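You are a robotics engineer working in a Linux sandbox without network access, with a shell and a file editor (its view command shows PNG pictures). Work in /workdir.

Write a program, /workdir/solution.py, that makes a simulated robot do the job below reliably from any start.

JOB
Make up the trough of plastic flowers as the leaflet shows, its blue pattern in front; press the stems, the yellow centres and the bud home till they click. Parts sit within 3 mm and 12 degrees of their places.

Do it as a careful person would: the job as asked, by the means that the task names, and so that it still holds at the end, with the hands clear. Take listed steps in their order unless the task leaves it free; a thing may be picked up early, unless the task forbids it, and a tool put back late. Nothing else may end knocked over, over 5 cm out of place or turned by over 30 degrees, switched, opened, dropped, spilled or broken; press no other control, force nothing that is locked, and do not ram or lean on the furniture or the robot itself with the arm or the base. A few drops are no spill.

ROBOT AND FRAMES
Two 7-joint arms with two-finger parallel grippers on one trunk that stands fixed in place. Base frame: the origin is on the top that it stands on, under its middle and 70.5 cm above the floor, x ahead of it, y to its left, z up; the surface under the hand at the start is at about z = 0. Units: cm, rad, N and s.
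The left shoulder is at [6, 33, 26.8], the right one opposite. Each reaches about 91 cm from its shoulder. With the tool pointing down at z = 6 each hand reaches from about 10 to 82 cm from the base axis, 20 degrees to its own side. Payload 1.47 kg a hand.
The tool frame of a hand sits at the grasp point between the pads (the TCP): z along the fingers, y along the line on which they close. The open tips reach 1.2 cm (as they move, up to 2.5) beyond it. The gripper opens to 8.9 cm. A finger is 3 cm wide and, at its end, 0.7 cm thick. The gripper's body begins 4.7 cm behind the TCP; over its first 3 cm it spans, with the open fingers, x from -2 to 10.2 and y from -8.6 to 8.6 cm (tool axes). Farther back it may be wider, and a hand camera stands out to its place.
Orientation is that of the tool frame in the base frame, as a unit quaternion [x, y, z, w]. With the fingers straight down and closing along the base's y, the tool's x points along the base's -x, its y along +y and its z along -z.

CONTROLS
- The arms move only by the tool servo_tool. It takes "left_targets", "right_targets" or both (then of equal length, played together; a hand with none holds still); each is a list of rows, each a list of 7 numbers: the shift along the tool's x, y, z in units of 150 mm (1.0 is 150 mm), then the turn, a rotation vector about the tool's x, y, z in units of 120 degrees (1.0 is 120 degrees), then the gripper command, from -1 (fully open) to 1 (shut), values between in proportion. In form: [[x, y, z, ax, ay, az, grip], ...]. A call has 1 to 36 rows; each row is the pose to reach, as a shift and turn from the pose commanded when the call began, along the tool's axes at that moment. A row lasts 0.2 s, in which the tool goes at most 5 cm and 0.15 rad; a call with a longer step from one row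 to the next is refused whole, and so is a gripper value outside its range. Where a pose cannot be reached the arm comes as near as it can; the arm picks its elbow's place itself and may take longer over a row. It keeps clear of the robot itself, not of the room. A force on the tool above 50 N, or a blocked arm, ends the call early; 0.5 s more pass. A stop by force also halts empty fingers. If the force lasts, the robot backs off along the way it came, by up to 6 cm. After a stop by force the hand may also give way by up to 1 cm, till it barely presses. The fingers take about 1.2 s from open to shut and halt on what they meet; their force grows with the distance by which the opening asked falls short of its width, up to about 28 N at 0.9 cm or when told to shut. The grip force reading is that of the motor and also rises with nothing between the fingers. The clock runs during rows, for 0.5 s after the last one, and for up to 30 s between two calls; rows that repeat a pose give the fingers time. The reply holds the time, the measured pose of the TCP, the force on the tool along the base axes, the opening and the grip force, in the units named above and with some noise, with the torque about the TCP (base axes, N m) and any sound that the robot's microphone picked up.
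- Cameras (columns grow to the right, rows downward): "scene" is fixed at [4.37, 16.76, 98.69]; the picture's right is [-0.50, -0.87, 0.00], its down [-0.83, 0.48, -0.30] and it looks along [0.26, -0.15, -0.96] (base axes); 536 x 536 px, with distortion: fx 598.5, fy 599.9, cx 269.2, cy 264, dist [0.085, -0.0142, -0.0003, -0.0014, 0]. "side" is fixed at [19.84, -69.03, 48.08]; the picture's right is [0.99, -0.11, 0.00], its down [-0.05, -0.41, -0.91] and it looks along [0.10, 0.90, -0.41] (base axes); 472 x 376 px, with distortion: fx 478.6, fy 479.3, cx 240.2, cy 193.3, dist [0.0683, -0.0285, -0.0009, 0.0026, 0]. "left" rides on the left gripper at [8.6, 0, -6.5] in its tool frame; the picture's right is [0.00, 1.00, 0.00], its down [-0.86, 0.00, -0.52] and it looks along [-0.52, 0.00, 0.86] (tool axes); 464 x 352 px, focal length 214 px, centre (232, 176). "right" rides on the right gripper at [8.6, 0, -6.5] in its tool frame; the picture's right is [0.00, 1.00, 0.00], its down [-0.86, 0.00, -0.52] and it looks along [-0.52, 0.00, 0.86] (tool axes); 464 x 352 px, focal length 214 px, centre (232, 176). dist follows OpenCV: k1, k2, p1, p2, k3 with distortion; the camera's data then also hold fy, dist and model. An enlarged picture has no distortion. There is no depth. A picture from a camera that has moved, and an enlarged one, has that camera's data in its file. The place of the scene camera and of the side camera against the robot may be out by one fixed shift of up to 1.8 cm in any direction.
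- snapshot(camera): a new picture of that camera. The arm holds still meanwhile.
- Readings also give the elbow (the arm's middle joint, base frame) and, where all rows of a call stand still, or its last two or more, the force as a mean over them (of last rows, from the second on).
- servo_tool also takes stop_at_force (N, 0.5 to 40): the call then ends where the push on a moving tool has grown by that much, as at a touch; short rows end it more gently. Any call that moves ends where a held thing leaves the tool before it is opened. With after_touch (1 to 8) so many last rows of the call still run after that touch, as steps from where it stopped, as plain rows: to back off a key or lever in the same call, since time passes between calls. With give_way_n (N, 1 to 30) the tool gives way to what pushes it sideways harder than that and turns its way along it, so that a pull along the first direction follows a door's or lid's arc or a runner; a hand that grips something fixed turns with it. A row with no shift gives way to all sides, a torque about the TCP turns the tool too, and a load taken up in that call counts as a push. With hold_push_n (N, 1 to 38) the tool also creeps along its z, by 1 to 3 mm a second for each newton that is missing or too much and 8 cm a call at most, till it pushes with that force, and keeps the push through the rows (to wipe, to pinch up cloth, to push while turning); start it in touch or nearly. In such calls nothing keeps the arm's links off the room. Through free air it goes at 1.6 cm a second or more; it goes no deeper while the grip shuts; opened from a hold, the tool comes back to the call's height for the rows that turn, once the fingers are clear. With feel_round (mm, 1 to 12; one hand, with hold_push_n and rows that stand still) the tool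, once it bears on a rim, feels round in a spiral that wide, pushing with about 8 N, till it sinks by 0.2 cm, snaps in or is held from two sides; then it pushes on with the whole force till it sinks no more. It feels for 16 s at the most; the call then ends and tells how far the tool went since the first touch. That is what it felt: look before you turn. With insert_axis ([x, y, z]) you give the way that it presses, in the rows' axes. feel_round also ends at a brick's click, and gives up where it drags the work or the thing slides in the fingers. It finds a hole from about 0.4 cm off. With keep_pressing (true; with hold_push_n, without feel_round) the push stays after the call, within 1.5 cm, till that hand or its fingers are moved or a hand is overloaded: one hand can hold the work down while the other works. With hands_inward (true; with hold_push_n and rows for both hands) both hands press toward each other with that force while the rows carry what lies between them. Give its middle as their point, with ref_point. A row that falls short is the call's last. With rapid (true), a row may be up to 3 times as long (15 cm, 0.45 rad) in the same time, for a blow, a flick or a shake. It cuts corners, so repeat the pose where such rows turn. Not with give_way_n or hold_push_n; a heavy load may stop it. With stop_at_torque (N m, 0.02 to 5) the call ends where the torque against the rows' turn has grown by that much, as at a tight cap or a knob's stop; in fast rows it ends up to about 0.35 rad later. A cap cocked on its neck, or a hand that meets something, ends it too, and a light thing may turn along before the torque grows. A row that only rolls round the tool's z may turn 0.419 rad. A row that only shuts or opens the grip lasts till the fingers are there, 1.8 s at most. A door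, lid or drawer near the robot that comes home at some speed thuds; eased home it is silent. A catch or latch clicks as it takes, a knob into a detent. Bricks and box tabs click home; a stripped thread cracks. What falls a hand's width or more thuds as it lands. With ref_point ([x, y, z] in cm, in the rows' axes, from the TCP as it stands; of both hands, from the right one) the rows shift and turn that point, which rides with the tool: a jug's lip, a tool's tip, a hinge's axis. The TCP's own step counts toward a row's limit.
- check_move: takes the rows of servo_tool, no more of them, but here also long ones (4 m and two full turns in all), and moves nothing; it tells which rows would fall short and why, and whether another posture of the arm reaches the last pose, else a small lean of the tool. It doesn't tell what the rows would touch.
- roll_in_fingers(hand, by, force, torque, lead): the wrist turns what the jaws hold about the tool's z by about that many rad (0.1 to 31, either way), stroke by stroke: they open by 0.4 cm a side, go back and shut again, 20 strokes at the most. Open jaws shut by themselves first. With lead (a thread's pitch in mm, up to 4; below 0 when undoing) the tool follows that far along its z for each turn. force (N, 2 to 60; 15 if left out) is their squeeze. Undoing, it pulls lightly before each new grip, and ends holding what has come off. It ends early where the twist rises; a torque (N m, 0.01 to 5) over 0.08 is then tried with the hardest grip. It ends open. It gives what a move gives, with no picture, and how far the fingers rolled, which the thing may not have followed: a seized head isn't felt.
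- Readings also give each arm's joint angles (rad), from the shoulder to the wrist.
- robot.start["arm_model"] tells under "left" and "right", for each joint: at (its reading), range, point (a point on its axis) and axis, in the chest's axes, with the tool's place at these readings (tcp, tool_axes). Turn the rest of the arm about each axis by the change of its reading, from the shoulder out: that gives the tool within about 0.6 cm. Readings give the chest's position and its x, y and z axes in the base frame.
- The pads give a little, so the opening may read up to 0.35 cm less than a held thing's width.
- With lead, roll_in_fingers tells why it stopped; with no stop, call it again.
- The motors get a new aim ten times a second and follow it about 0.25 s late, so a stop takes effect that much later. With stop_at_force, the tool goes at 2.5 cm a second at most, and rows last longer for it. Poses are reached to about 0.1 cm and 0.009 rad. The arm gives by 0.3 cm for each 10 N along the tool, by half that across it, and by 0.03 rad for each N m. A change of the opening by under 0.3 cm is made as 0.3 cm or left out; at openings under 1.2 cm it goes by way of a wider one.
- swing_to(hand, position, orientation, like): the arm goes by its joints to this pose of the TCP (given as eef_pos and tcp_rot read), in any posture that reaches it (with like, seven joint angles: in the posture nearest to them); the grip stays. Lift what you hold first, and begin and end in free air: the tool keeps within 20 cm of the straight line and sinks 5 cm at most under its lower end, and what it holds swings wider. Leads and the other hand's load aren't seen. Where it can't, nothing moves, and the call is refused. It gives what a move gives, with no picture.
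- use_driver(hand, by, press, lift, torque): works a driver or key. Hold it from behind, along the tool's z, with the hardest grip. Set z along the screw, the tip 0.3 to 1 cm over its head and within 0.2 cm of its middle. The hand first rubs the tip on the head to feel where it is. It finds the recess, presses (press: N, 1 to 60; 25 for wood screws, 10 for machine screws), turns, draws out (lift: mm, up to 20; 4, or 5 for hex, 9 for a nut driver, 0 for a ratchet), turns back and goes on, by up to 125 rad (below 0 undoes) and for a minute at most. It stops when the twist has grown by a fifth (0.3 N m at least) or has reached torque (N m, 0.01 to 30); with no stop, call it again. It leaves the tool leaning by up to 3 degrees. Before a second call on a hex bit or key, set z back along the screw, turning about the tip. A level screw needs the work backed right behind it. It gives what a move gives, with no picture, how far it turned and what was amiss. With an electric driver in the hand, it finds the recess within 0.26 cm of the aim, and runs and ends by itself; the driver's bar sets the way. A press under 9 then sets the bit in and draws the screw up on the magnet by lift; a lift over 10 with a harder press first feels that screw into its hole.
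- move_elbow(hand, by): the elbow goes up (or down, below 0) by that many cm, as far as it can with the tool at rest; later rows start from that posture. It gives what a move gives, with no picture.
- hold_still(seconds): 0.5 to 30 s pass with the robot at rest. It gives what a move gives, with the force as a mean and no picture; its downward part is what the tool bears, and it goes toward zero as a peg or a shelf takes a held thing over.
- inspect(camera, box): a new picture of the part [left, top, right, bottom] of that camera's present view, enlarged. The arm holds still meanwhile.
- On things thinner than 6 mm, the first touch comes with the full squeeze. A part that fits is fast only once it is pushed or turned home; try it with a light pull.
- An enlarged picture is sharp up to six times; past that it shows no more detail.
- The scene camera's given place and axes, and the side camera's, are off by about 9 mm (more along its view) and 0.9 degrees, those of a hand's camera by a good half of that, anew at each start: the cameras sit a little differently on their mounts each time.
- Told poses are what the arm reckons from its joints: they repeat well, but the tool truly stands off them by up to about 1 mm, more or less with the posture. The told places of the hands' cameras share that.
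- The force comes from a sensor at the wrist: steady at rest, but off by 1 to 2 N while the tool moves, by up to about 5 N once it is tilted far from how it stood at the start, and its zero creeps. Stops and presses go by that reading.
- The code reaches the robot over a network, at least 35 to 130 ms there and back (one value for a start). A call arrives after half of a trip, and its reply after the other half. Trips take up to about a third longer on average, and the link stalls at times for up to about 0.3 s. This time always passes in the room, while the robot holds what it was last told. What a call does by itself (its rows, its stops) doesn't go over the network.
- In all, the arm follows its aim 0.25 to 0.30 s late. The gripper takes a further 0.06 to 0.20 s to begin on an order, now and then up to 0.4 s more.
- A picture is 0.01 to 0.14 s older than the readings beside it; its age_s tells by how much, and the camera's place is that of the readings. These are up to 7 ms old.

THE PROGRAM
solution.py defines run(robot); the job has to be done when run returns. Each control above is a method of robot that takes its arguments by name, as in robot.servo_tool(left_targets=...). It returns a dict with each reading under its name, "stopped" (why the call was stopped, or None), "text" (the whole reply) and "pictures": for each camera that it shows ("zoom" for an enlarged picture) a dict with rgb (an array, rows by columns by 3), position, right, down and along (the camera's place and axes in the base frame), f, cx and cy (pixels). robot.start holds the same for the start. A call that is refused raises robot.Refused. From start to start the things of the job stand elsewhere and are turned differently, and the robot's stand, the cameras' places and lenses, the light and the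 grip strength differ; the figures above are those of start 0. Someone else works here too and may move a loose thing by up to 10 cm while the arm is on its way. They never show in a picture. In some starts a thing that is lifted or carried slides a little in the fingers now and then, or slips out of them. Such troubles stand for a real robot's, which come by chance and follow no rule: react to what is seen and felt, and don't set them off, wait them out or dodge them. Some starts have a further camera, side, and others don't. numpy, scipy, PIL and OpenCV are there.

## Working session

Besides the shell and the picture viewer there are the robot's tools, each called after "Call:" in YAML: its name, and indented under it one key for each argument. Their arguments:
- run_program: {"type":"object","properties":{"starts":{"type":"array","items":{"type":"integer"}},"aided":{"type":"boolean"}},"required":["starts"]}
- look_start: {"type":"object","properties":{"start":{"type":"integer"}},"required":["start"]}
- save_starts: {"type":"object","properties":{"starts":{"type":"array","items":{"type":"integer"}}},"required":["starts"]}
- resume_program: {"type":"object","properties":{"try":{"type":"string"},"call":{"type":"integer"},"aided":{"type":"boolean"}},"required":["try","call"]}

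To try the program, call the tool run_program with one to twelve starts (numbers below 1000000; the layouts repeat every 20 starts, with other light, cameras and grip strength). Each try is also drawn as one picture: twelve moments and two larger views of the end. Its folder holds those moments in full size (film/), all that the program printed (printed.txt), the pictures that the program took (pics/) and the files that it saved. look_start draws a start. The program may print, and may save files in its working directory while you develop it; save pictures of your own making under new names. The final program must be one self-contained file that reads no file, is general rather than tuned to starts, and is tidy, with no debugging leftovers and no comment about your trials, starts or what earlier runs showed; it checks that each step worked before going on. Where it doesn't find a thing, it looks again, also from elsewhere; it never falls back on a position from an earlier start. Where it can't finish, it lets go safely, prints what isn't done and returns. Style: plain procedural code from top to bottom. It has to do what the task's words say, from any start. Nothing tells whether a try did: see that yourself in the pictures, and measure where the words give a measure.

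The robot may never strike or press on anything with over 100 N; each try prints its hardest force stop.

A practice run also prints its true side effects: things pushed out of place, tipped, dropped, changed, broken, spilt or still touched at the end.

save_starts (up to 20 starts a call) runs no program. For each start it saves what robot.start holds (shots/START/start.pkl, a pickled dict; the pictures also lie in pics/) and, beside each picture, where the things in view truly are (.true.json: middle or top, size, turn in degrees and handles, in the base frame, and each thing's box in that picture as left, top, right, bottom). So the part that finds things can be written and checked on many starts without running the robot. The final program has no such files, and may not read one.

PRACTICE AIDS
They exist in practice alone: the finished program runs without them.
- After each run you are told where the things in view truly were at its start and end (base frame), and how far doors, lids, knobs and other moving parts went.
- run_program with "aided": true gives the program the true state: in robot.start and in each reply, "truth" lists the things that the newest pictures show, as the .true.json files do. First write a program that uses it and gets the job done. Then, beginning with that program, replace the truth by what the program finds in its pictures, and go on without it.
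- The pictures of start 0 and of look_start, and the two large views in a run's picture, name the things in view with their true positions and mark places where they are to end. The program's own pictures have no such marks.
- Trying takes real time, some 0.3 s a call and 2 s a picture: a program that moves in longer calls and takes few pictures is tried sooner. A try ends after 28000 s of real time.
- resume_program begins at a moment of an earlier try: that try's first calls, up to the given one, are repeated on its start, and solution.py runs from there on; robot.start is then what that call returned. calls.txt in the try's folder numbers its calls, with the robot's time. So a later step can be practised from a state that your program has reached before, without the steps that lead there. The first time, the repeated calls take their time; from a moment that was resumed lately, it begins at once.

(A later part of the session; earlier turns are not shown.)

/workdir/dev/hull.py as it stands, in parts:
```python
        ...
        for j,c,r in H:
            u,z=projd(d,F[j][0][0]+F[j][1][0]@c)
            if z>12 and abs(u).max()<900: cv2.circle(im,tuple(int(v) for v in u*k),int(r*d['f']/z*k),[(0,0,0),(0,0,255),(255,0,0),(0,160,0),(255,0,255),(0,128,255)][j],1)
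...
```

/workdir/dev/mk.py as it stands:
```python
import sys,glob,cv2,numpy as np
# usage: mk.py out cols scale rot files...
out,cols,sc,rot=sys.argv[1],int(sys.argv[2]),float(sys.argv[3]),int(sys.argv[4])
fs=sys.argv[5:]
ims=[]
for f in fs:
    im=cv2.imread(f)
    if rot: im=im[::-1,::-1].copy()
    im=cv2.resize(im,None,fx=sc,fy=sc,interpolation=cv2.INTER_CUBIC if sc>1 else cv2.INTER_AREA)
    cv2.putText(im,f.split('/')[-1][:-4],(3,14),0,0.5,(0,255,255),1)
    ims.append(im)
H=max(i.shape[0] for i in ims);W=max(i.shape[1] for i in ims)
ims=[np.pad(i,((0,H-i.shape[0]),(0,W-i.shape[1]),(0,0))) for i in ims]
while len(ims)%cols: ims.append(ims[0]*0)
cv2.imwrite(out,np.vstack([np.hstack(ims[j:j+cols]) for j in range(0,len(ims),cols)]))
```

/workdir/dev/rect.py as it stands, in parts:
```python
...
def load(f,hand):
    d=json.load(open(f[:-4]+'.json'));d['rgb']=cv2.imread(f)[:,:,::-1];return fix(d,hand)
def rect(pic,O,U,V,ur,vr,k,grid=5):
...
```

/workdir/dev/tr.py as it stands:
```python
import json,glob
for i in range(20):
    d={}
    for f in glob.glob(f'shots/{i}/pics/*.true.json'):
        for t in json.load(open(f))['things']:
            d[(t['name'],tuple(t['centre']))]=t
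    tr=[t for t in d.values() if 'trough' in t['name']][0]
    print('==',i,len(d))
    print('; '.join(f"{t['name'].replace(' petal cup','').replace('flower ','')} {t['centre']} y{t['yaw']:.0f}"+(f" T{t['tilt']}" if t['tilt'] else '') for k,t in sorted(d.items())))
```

View /workdir/start0/pics/000_scene.png

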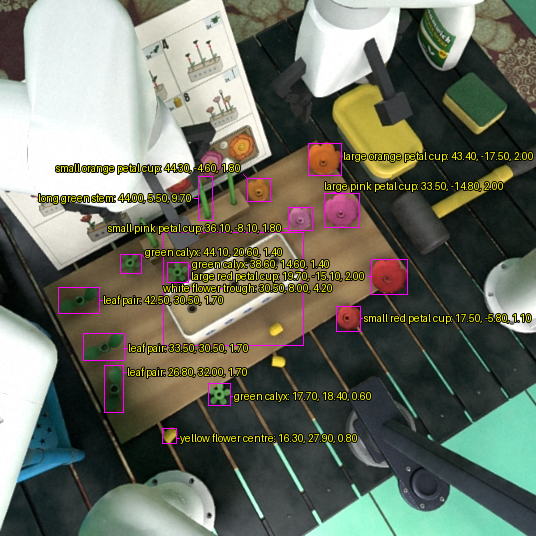

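```bash
cd /workdir; cat dev/kin0.py | head -40; python dev/tr.py; ls runs/007_start0/pics | head -100; cat shots/0/pics/000_scene.true.json | head -c 1500
```

```text
import pickle,numpy as np,cv2
from scipy.spatial.transform import Rotation as Rot
np.set_printoptions(precision=3,suppress=True,linewidth=200)
def chain(m,q):
    T=np.eye(4);out=[]
    for a,p,d in zip(m['axis'],m['point'],np.array(q)-m['at']):
        a=np.array(a)/np.linalg.norm(a);R=Rot.from_rotvec(a*d).as_matrix();E=np.eye(4);E[:3,:3]=R;E[:3,3]=p-R@p
        T=T@E;out.append(T)
    return out
def projd(pic,P):
    d=np.asarray(P,float)-pic['position'];z=d@pic['along'];x=d@pic['right']/z;y=d@pic['down']/z
    k=pic.get('dist',[0]*5);r=x*x+y*y;s=1+k[0]*r+k[1]*r*r
    return np.stack([pic['cx']+pic['f']*x*s,pic['cy']+pic['f']*y*s],-1),z
def skel(m,q):
    T=chain(m,q)
    P=[T[i][:3,:3]@m['point'][i]+T[i][:3,3]+[0,0,26.8] for i in range(7)]
    A=[T[i][:3,:3]@m['axis'][i] for i in range(7)]
    return P,A,T[6][:3,:3]@m['tcp']+T[6][:3,3]+[0,0,26.8]
if __name__=='__main__':
    s=pickle.load(open('shots/0/start.pkl','rb'))
    for h in('left','right'):
        P,A,t=skel(s['arm_model'][h],np.zeros(7)); print(h); print(np.c_[np.array(P),np.array(A)],t)
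    L=pickle.load(open('runs/008_start0/log.pkl','rb'))
    for d in L[::10]:
        h=d['hand'];print(skel(s['arm_model'][h],d['read'][h+'_joint angles'])[2]-d['read'][h+'_eef_pos'])
    ims=[]
    for i,c in((4,'side'),(0,'side'),(3,'side'),(2,'side'),(11,'scene'),(4,'scene'),(2,'scene'),(17,'side')):
        s=pickle.load(open(f'shots/{i}/start.pkl','rb'));pic=s['pictures'][c];im=cv2.resize(pic['rgb'][:,:,::-1],None,fx=1.2,fy=1.2).copy()
        for h in('left','right'):
            P,A,t=skel(s['arm_model'][h],s[h+'_joint angles'])
            u,z=projd(pic,np.array(P+[t]))
            if z.min()<5: continue
            cv2.polylines(im,[(u*1.2).astype(np.int32)],False,(0,0,255),1)
            for k in(1,3,5):
                u,z=projd(pic,np.array([P[k],P[k]+10*A[k]]));cv2.polylines(im,[(u*1.2).astype(np.int32)],False,(255,0,0),1)
        ims.append(np.pad(im,((0,650-im.shape[0]),(0,650-im.shape[1]),(0,0))))
    cv2.imwrite('dev/v.png',np.vstack([np.hstack(ims[:3]),np.hstack(ims[3:6])]))
== 0 16
green calyx [17.7, 18.4, 0.6] y-109; green calyx [38.6, 14.6, 1.4] y44; green calyx [44.1, 20.6, 1.4] y-63; large orange [43.4, -17.5, 2.0] y9; large pink [33.5, -14.8, 2.0] y-90; large red [19.7, -15.1, 2.0] y63; leaf pair [26.8, 32.0, 1.7] y-34; leaf pair [33.5, 30.5, 1.7] y-90; leaf pair [42.5, 30.5, 1.7] y-90; long green stem [44.0, 5.5, 9.7] y0; short green stem [44.0, 10.5, 6.7] y0; small orange [44.3, -4.6, 1.8] y23; small pink [36.1, -8.1, 1.8] y-5; small red [17.5, -5.8, 1.1] y-162 T16; white trough [30.5, 8.0, 4.2] y-90; yellow centre [16.3, 27.9, 0.8] y-163 T90
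== 1 16
green calyx [29.0, 35.6, 1.4] y-172; green calyx [38.6, 30.3, 1.4] y-101; green calyx [44.5, 33.0, 1.4] y-90; large orange [42.5, -4.8, 2.0] y-90; large pink [30.5, -5.4, 2.0] y-4; large red [19.1, -7.0, 2.0] y88; leaf pair [23.2, 41.5, 1.7] y87; leaf pair [33.5, 40.5, 1.7] y-90; leaf pair [42.5, 40.5, 1.7] y-90; long green stem [44.0, 15.5, 9.7] y0; short green stem [44.0, 20.5, 6.7] y0; small orange [44.5, 2.8, 1.8] y-90; small pink [39.2, 13.2, 1.8] y83; small red [17.5, 6.2, 1.1] y43 T16; white trough [30.5, 18.0, 4.2] y-90; yellow centre [16.8, 36.7, 0.8] y-177 T90
== 2 16
green calyx [18.2, 29.9, 0.6] y165; green calyx [39.5, 27.5, 1.4] y81; green calyx [44.4, 30.0, 1.4] y-5; large orange [42.5, -4.8, 2.0] y-90; large pink [33.5, -4.8, 2.0] y-90; large red [24.5, -4.8, 2.0] y-90; leaf pair [18.1, 39.7, 0.9] y-178 T6; leaf pair [33.5, 40.5, 1.7] y-90; leaf pair [42.5, 40.5, 1.7] y-90; long green stem [44.0, 15.5, 9.7] y0; short green stem [44.0, 20.5, 6.7] y0; small orange [44.5, 2.8, 1.8] y-90; small pink [34.2, 2.5, 1.8] y11; small red [19.2, 5.5, 1.8] y-123; white trough [30.5, 18.0, 4.2] y-90; yellow centre [23.3, 10.7, 1.6] y-134 T90
== 3 16
green calyx [26.5, 28.0, 1.4] y-90; green calyx [39.1, 22.1, 1.4] y100; green calyx [44.5, 28.0, 1.4] y-90; large orange [42.5, -9.8, 2.0] y-90; large pink [35.3, -9.9, 2.0] y-93; large red [17.5, -9.5, 1.3] y40 T18; leaf pair [25.6, 37.8, 1.7] y-4; leaf pair [33.5, 35.5, 1.7] y-90; leaf pair [42.5, 35.5, 1.7] y-90; long green stem [44.0, 10.5, 9.7] y0; short green stem [44.0, 15.5, 6.7] y0; small orange [44.5, -2.2, 1.8] y-90; small pink [35.5, -2.2, 1.8] y-90; small red [21.6, 2.1, 1.8] y-70; white trough [30.5, 13.0, 4.2] y-90; yellow centre [26.6, 32.3, 1.6] y-134 T90
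== 4 16
green calyx [15.9, 30.6, 1.4] y174; green calyx [33.2, 43.9, 1.4] y87; green calyx [39.5, 38.0, 1.4] y-90; large orange [37.5, 0.2, 2.0] y-90; large pink [28.5, 0.2, 2.0] y-90; large red [14.9, 0.6, 2.0] y5; leaf pair [19.5, 45.5, 1.7] y-90; leaf pair [28.5, 45.5, 1.7] y-90; leaf pair [37.5, 45.5, 1.7] y-90; long green stem [39.0, 20.5, 9.7] y0; short green stem [39.0, 25.5, 6.7] y0; small orange [39.5, 7.8, 1.8] y-90; small pink [33.9, 8.5, 1.8] y-76; small red [23.6, 7.6, 1.8] y-130; white trough [25.5, 23.0, 4.2] y-90; yellow centre [16.8, 35.8, 1.6] y-124 T90
== 5 16
green calyx [16.3, 17.1, 1.4] y-73; green calyx [32.9, -1.0, 1.4] y104; green calyx [39.5, 23.0, 1.4] y-90; large orange [37.5, -14.8, 2.0] y-90; large pink [28.5, -14.8, 2.0] y-90; large red [19.7, -16.3, 2.0] y-69; leaf pair [19.5, 30.5, 1.7] y-90; leaf pair [28.5, 30.5, 1.7] y-90; leaf pair [37.5, 30.5, 1.7] y-90; long green stem [39.0, 5.5, 9.7] y0; short green stem [39.0, 10.5, 6.7] y0; small orange [39.5, -7.2, 1.8] y-90; small pink [30.5, -7.2, 1.8] y-90; small red [24.5, -7.7, 1.8] y77; white trough [25.5, 8.0, 4.2] y-90; yellow centre [22.7, 21.9, 1.6] y-145 T87
== 6 16
green calyx [26.5, 33.0, 1.4] y-90; green calyx [39.2, 28.9, 1.4] y26; green calyx [44.5, 33.0, 1.4] y-90; large orange [42.5, -4.8, 2.0] y-90; large pink [33.5, -4.8, 2.0] y-90; large red [20.0, -6.8, 2.0] y-77; leaf pair [21.0, 41.6, 1.7] y83; leaf pair [33.5, 40.5, 1.7] y-90; leaf pair [42.5, 40.5, 1.7] y-90; long green stem [44.0, 15.5, 9.7] y0; short green stem [44.0, 20.5, 6.7] y0; small orange [44.5, 2.8, 1.8] y-90; small pink [33.0, 3.1, 1.8] y-94; small red [21.3, 19.7, 1.8] y151; white trough [30.5, 18.0, 4.2] y-90; yellow centre [26.5, 38.1, 1.6] y169 T90
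== 7 16
green calyx [17.8, 23.6, 0.6] y-107; green calyx [37.8, 29.7, 1.4] y-6; green calyx [44.5, 28.0, 1.4] y-90; large orange [42.5, -9.8, 2.0] y-90; large pink [33.5, -9.8, 2.0] y-90; large red [24.5, -9.8, 2.0] y-90; leaf pair [24.5, 35.5, 1.7] y-90; leaf pair [33.5, 35.5, 1.7] y-90; leaf pair [42.5, 35.5, 1.7] y-90; long green stem [44.0, 10.5, 9.7] y0; short green stem [44.0, 15.5, 6.7] y0; small orange [44.5, -2.2, 1.8] y-90; small pink [35.5, -2.2, 1.8] y-90; small red [23.8, -1.2, 1.8] y-85; white trough [30.5, 13.0, 4.2] y-90; yellow centre [27.9, 31.9, 1.6] y-133 T90
== 8 16
green calyx [17.7, 17.4, 0.6] y-71; green calyx [39.0, 17.2, 1.4] y-137; green calyx [45.6, 25.4, 1.4] y71; large orange [42.5, -9.8, 2.0] y-90; large pink [33.5, -9.8, 2.0] y-90; large red [24.5, -9.8, 2.0] y-90; leaf pair [27.0, 35.3, 1.7] y9; leaf pair [33.5, 35.5, 1.7] y-90; leaf pair [42.5, 35.5, 1.7] y-90; long green stem [44.0, 10.5, 9.7] y0; short green stem [44.0, 15.5, 6.7] y0; small orange [44.5, -2.2, 1.8] y-90; small pink [35.5, -2.2, 1.8] y-90; small red [21.2, 0.9, 1.8] y167; white trough [30.5, 13.0, 4.2] y-90; yellow centre [23.9, 7.7, 1.6] y95 T87
== 9 16
green calyx [18.1, 5.5, 0.9] y120 T35; green calyx [39.6, 2.0, 1.4] y56; green calyx [44.5, 23.0, 1.4] y-90; large orange [42.5, -14.8, 2.0] y-90; large pink [33.5, -14.8, 2.0] y-90; large red [18.0, -16.1, 1.5] y36 T23; leaf pair [24.5, 30.5, 1.7] y-90; leaf pair [33.5, 30.5, 1.7] y-90; leaf pair [42.5, 30.5, 1.7] y-90; long green stem [44.0, 5.5, 9.7] y0; short green stem [44.0, 10.5, 6.7] y0; small orange [44.5, -5.6, 1.8] y-13; small pink [35.5, -7.2, 1.8] y-90; small red [18.3, -4.0, 1.5] y-65 T33; white trough [30.5, 8.0, 4.2] y-90; yellow centre [25.4, 24.5, 1.6] y122 T90
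== 10 16
green calyx [26.5, 28.0, 1.4] y-90; green calyx [39.9, 10.1, 1.4] y124; green calyx [44.5, 28.0, 1.4] y-90; large orange [42.5, -9.8, 2.0] y-90; large pink [33.5, -9.8, 2.0] y-90; large red [24.5, -9.8, 2.0] y-90; leaf pair [17.7, 36.2, 0.9] y-29 T1; leaf pair [24.5, 35.5, 1.7] y-90; leaf pair [42.5, 35.5, 1.7] y-90; long green stem [44.0, 10.5, 9.7] y0; short green stem [44.0, 15.5, 6.7] y0; small orange [44.5, -2.2, 1.8] y-90; small pink [38.9, -1.7, 1.8] y-168; small red [31.2, -2.8, 1.8] y-47; white trough [30.5, 13.0, 4.2] y-90; yellow centre [18.0, 11.9, 0.8] y92 T90
== 11 16
green calyx [29.2, 23.4, 1.4] y-120; green calyx [40.0, 6.9, 1.4] y-93; green calyx [46.0, 30.1, 1.4] y-66; large orange [41.9, -17.4, 2.0] y-86; large pink [33.5, -14.8, 2.0] y-90; large red [24.5, -14.8, 2.0] y-90; leaf pair [24.5, 30.5, 1.7] y-90; leaf pair [33.5, 30.5, 1.7] y-90; leaf pair [41.4, 31.1, 1.7] y90; long green stem [44.0, 5.5, 9.7] y0; short green stem [44.0, 10.5, 6.7] y0; small orange [45.0, -5.0, 1.8] y55; small pink [35.5, -7.2, 1.8] y-90; small red [20.8, 18.2, 1.8] y77; white trough [30.5, 8.0, 4.2] y-90; yellow centre [20.1, -6.9, 1.6] y-100 T90
== 12 16
green calyx [18.2, 17.5, 0.9] y-155 T38; green calyx [37.2, 27.4, 1.4] y-139; green calyx [44.5, 28.0, 1.4] y-90; large orange [42.5, -9.8, 2.0] y-90; large pink [31.1, -10.2, 2.0] y117; large red [21.1, -9.7, 2.0] y-22; leaf pair [25.6, 36.5, 1.7] y-67; leaf pair [33.5, 35.5, 1.7] y-90; leaf pair [42.5, 35.5, 1.7] y-90; long green stem [44.0, 10.5, 9.7] y0; short green stem [44.0, 15.5, 6.7] y0; small orange [44.5, -2.2, 1.8] y-90; small pink [39.1, 12.3, 1.8] y-103; small red [20.3, -2.4, 1.8] y89; white trough [30.5, 13.0, 4.2] y-90; yellow centre [23.5, 4.6, 1.6] y-140 T90
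== 13 16
green calyx [20.3, 26.8, 1.4] y56; green calyx [37.0, 29.0, 1.4] y42; green calyx [44.5, 28.0, 1.4] y-90; large orange [42.5, -9.8, 2.0] y-90; large pink [29.5, -10.8, 2.0] y-123; large red [19.6, -9.5, 2.0] y-105; leaf pair [20.5, 36.4, 1.7] y-156; leaf pair [30.0, 35.7, 1.7] y139; leaf pair [42.5, 35.5, 1.7] y-90; long green stem [44.0, 10.5, 9.7] y0; short green stem [44.0, 15.5, 6.7] y0; small orange [44.5, -2.2, 1.8] y-90; small pink [38.5, 14.4, 1.8] y-166; small red [21.2, 7.7, 1.8] y-175; white trough [30.5, 13.0, 4.2] y-90; yellow centre [23.0, 20.6, 1.6] y-175 T87
== 14 16
green calyx [18.0, 23.0, 1.0] y-169 T49; green calyx [38.8, 16.7, 1.4] y164; green calyx [44.5, 28.0, 1.4] y-90; large orange [43.6, -11.9, 2.0] y-122; large pink [33.5, -9.8, 2.0] y-90; large red [24.5, -9.8, 2.0] y-90; leaf pair [16.8, 35.0, 1.0] y-80 T76; leaf pair [33.5, 35.5, 1.7] y-90; leaf pair [42.5, 35.5, 1.7] y-90; long green stem [44.0, 10.5, 9.7] y0; short green stem [44.0, 15.5, 6.7] y0; small orange [44.5, -2.2, 1.8] y-90; small pink [38.1, -2.1, 1.8] y149; small red [22.7, 3.5, 1.8] y177; white trough [30.5, 13.0, 4.2] y-90; yellow centre [21.5, -2.0, 1.6] y-133 T90
== 15 16
green calyx [13.1, 22.0, 0.6] y38; green calyx [28.9, 23.4, 1.4] y-173; green calyx [39.5, 23.0, 1.4] y-90; large orange [37.5, -14.8, 2.0] y-90; large pink [28.5, -14.8, 2.0] y-90; large red [15.1, -16.0, 2.0] y87; leaf pair [21.1, 30.3, 1.7] y22; leaf pair [28.5, 30.5, 1.7] y-90; leaf pair [37.5, 30.5, 1.7] y-90; long green stem [39.0, 5.5, 9.7] y0; short green stem [39.0, 10.5, 6.7] y0; small orange [39.5, -7.2, 1.8] y-90; small pink [32.9, -4.2, 1.8] y12; small red [24.4, -7.7, 1.8] y142; white trough [19.9, 10.7, 4.2] y-177; yellow centre [23.9, 24.3, 1.6] y-171 T90
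== 16 16
green calyx [23.0, 22.7, 1.4] y112; green calyx [38.2, 26.0, 1.4] y110; green calyx [45.2, 26.5, 1.4] y35; large orange [42.7, -11.9, 2.0] y-41; large pink [33.5, -9.8, 2.0] y-90; large red [24.5, -9.8, 2.0] y-90; leaf pair [21.3, 36.1, 1.7] y82; leaf pair [33.5, 35.5, 1.7] y-90; leaf pair [42.5, 35.5, 1.7] y-90; long green stem [44.0, 10.5, 9.7] y0; short green stem [44.0, 15.5, 6.7] y0; small orange [45.7, -2.9, 1.8] y-173; small pink [38.0, 10.8, 1.8] y93; small red [19.2, 3.1, 1.8] y106; white trough [30.5, 13.0, 4.2] y-90; yellow centre [19.4, -4.3, 1.6] y81 T85
== 17 16
green calyx [19.3, 29.8, 1.4] y62; green calyx [34.1, 28.4, 1.4] y153; green calyx [44.5, 28.0, 1.4] y-90; large orange [49.2, -13.0, 1.5] y5 T21; large pink [32.7, -10.7, 2.0] y11; large red [24.5, -9.8, 2.0] y-90; leaf pair [27.8, 36.6, 1.7] y125; leaf pair [33.5, 35.5, 1.7] y-90; leaf pair [42.5, 35.5, 1.7] y-90; long green stem [44.0, 10.5, 9.7] y0; short green stem [44.0, 15.5, 6.7] y0; small orange [44.5, -2.2, 1.8] y-90; small pink [32.9, -2.7, 1.8] y-33; small red [25.4, -2.9, 1.8] y106; white trough [30.5, 13.0, 4.2] y-90; yellow centre [25.6, 26.4, 1.6] y121 T90
== 18 16
green calyx [29.6, 43.4, 1.4] y90; green calyx [33.2, 37.8, 1.4] y133; green calyx [45.7, 34.8, 1.4] y77; large orange [42.5, 0.2, 2.0] y-90; large pink [33.5, 0.2, 2.0] y-90; large red [24.5, 0.2, 2.0] y-90; leaf pair [17.5, 46.2, 0.9] y25; leaf pair [33.5, 45.5, 1.7] y-90; leaf pair [39.6, 46.3, 1.7] y132; long green stem [44.0, 20.5, 9.7] y0; short green stem [44.0, 25.5, 6.7] y0; small orange [44.5, 7.8, 1.8] y-90; small pink [35.5, 7.8, 1.8] y-90; small red [17.5, 33.9, 1.1] y-148 T18; white trough [30.5, 23.0, 4.2] y-90; yellow centre [20.2, 41.1, 1.6] y-106 T90
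== 19 16
green calyx [23.5, 10.0, 1.4] y5; green calyx [39.3, 5.1, 1.4] y-94; green calyx [44.5, 23.0, 1.4] y-90; large orange [46.1, -17.6, 2.0] y87; large pink [33.5, -14.8, 2.0] y-90; large red [24.5, -14.8, 2.0] y-90; leaf pair [21.3, 30.2, 1.7] y-113; leaf pair [29.8, 30.0, 1.7] y-28; leaf pair [42.5, 30.5, 1.7] y-90; long green stem [44.0, 5.5, 9.7] y0; short green stem [44.0, 10.5, 6.7] y0; small orange [45.5, -10.7, 1.8] y-164; small pink [39.1, -0.8, 1.8] y-166; small red [18.1, 0.6, 1.4] y-143 T28; white trough [30.5, 8.0, 4.2] y-90; yellow centre [19.4, -7.6, 1.6] y-102 T90
000_left.json
000_left.png
000_right.json
000_right.png
000_scene.json
000_scene.png
000_side.json
000_side.png
004_left.json
004_left.png
005_zoom.json
005_zoom.png
006_zoom.json
006_zoom.png
007_zoom.json
007_zoom.png
009_zoom.json
009_zoom.png
010_zoom.json
010_zoom.png
011_zoom.json
011_zoom.png
012_zoom.json
012_zoom.png
013_zoom.json
013_zoom.png
014_zoom.json
014_zoom.png
017_zoom.json
017_zoom.png
020_zoom.json
020_zoom.png
023_zoom.json
023_zoom.png
025_zoom.json
025_zoom.png
029_zoom.json
029_zoom.png
031_zoom.json
031_zoom.png
036_zoom.json
036_zoom.png
037_zoom.json
037_zoom.png
041_zoom.json
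041_zoom.png
043_zoom.json
043_zoom.png
046_zoom.json
046_zoom.png
048_zoom.json
048_zoom.png
050_zoom.json
050_zoom.png
052_zoom.json
052_zoom.png
055_zoom.json
055_zoom.png
057_zoom.json
057_zoom.png
{"time_s": 0.0, "things": [{"name": "white flower trough", "centre": [30.5, 8.0, 4.2], "size": [21.5, 8.2, 6.8], "yaw": -90.0, "tilt": 0, "foot_top_z": [0.8, 7.6], "box": [163, 232, 303, 345]}, {"name": "leaf pair", "centre": [26.8, 32.0, 1.7], "size": [7.2, 2.3, 1.7], "yaw": -34.0, "tilt": 0, "foot_top_z": [0.8, 2.5], "box": [104, 365, 123, 412]}, {"name": "green calyx", "centre": [17.7, 18.4, 0.6], "size": [3.1, 3.1, 1.2], "yaw": -109.0, "tilt": 0, "foot_top_z": [0.0, 1.2], "box": [208, 383, 230, 405]}, {"name": "large red petal cup", "centre": [19.7, -15.1, 2.0], "size": [6.0, 5.7, 2.3], "yaw": 63.0, "tilt": 0, "foot_top_z": [0.8, 3.1], "box": [371, 259, 407, 294]}, {"name": "small red petal cup", "centre": [17.5, -5.8, 1.1], "size": [4.1, 3.9, 1.9], "yaw": -162.0, "tilt": 16, "foot_top_z": [-0.5, 2.7], "box": [336, 306, 360, 331]}, {"name": "leaf pair", "centre": [33.5, 30.5, 1.7], "size": [7.2, 2.3, 1.7], "yaw": -90.0, "tilt": 0, "foot_top_z": [0.8, 2.5], "box": [83, 333, 124, 360]}, {"name": "green calyx", "centre": [38.6, 14.6, 1.4], "size": [3.1, 3.1, 1.2], "yaw": 44.0, "tilt": 0, "foot_top_z": [0.8, 2.0], "box": [167, 262, 188, 282]}, {"name": "large pink petal cup", "centre": [33.5, -14.8, 2.0], "size": [6.0, 5.7, 2.3], "yaw": -90.0, "tilt": 0, "foot_top_z": [0.8, 3.1], "box": [324, 193, 359, 227]}, {"name": "small pink petal cup", "centre": [36.1, -8.1, 1.8], "size": [4.1, 3.9, 1.9], "yaw": -5.0, "tilt": 0, "foot_top_z": [0.8, 2.7], "box": [288, 207, 312, 230]}, {"
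```

```bash
cd /workdir; ls runs/007_start0/pics/*.png | wc -l; python dev/mk.py dev/v.png 5 0.8 0 $(ls runs/007_start0/pics/0{17,20,23,25,29,31,36,37,41,43,46,48,50,52,55,57}_zoom.png) $(ls runs/007_start0/pics/*_zoom.png | tail -4); python dev/mk.py dev/v2.png 3 1.1 1 runs/007_start0/pics/0{05,06,07,09,10,11,12,13,14}_zoom.png
```

```text
30
```

View /workdir/dev/v.png

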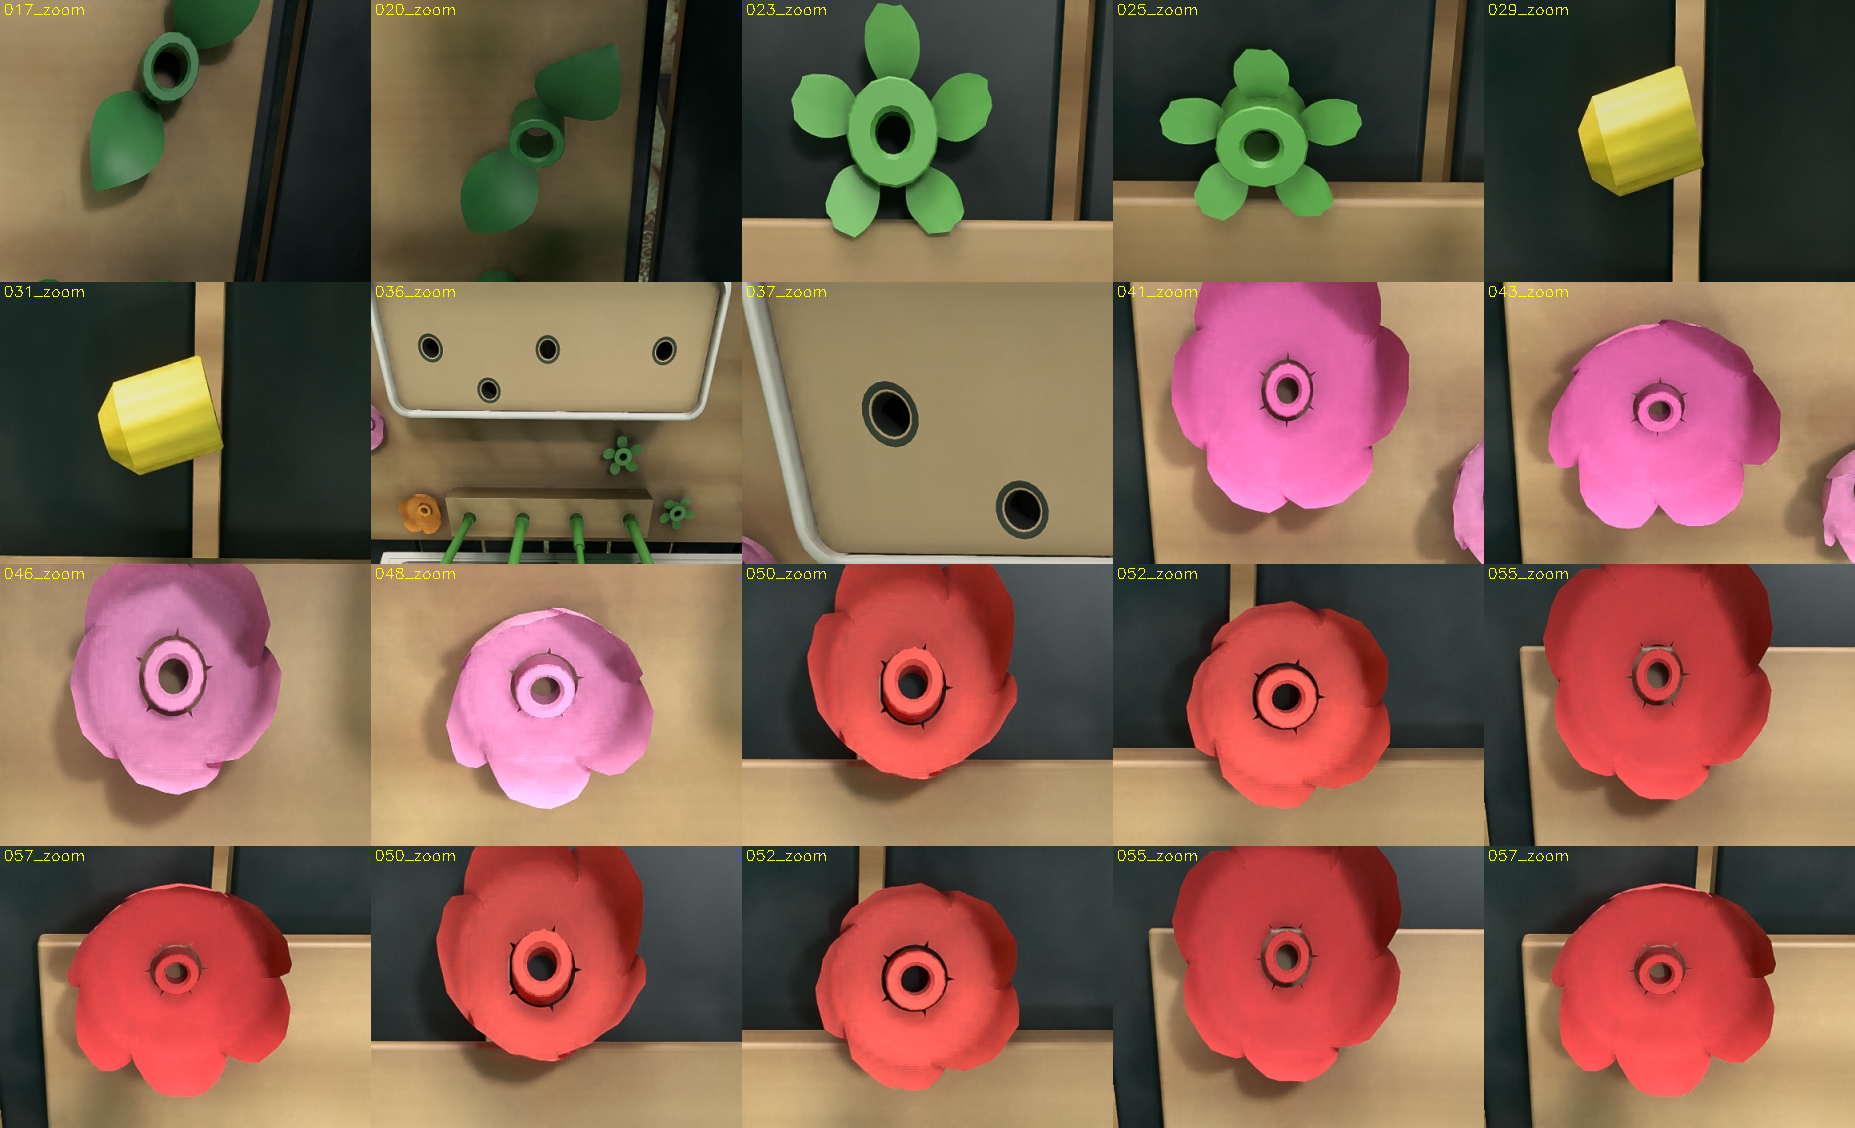

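View /workdir/dev/v2.png

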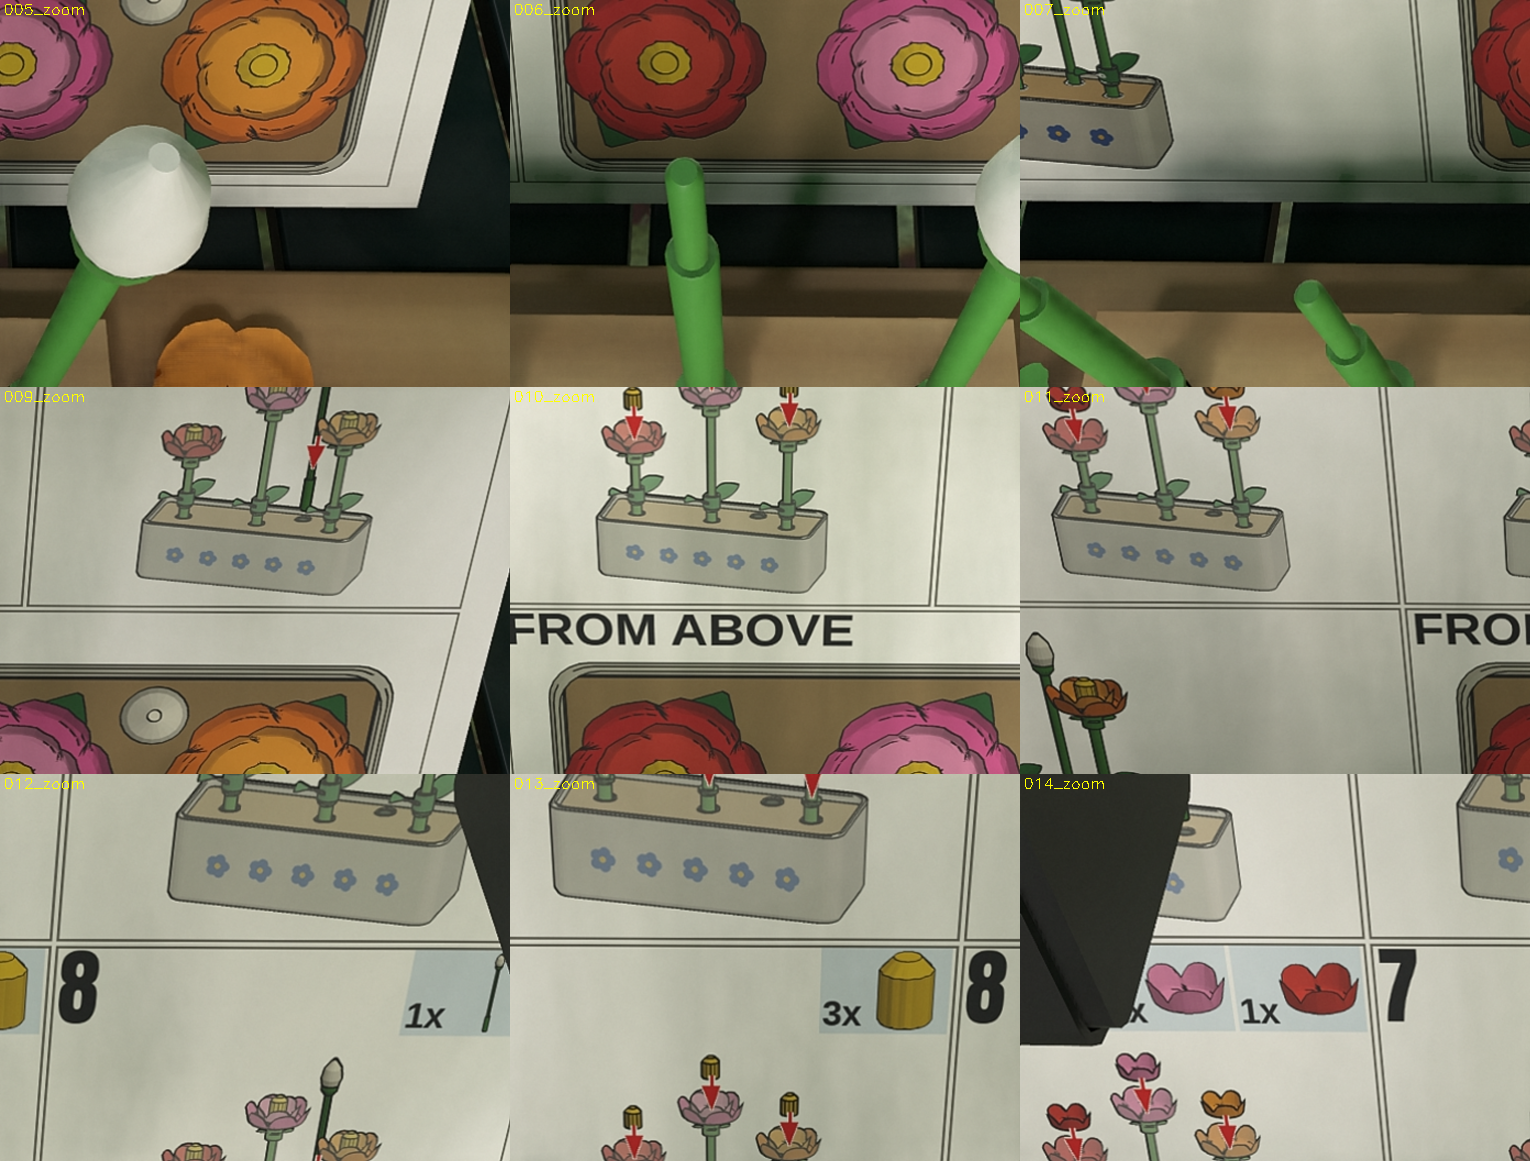

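```bash
cd /workdir; ls runs/009_start0/pics/*.png | tr '\n' ' '; cat > dev/q.py <<'E'
import sys;sys.path.insert(0,'dev')
from rect import *
a=load('runs/009_start0/pics/008_zoom.png','right');b=load('runs/009_start0/pics/011_zoom.png','right')
ims=[rect(p,[24,14,26],[1,0,0],[0,0,1],(-15,15),(26,-4),28,grid=2) for p in(a,b)]
im=np.hstack(ims);cv2.imwrite('dev/v2.png',(255*(im/255.)**0.6).astype(np.uint8))
E
python dev/q.py; sed -i 's/^H=.*/H=rod(0,[(0,0,-22),(0,0,0)],5.5)+rod(1,[(0,0,0),(0,-8,0),(0,-8,9),(0,0,13),(0,0,20)],5)+rod(2,[(-5.25,0,-9),(-3,-5,-4),(0,-6,0)],5)+rod(3,[(0,6,0),(-7.75,3,5),(-7.75,0,16)],5)+rod(4,[(0,0,-18),(0,8,-9),(0,8,0)],4)+rod(5,[(0,-2,0),(-7.6,0,0),(-7.6,0,12)],4.5)/; s/F\[j\]\[1\]\[0\]@c)/F[j][1][0]@(c*[1,1 if h=="left" else -1,1]))/' dev/hull.py; python dev/hull.py
```

```text
runs/009_start0/pics/000_left.png runs/009_start0/pics/000_right.png runs/009_start0/pics/000_scene.png runs/009_start0/pics/000_side.png runs/009_start0/pics/006_right.png runs/009_start0/pics/008_zoom.png runs/009_start0/pics/010_right.png runs/009_start0/pics/011_zoom.png runs/009_start0/pics/038_left.png runs/009_start0/pics/039_zoom.png runs/009_start0/pics/040_zoom.png runs/009_start0/pics/041_zoom.png runs/009_start0/pics/042_zoom.png runs/009_start0/pics/043_zoom.png 
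```

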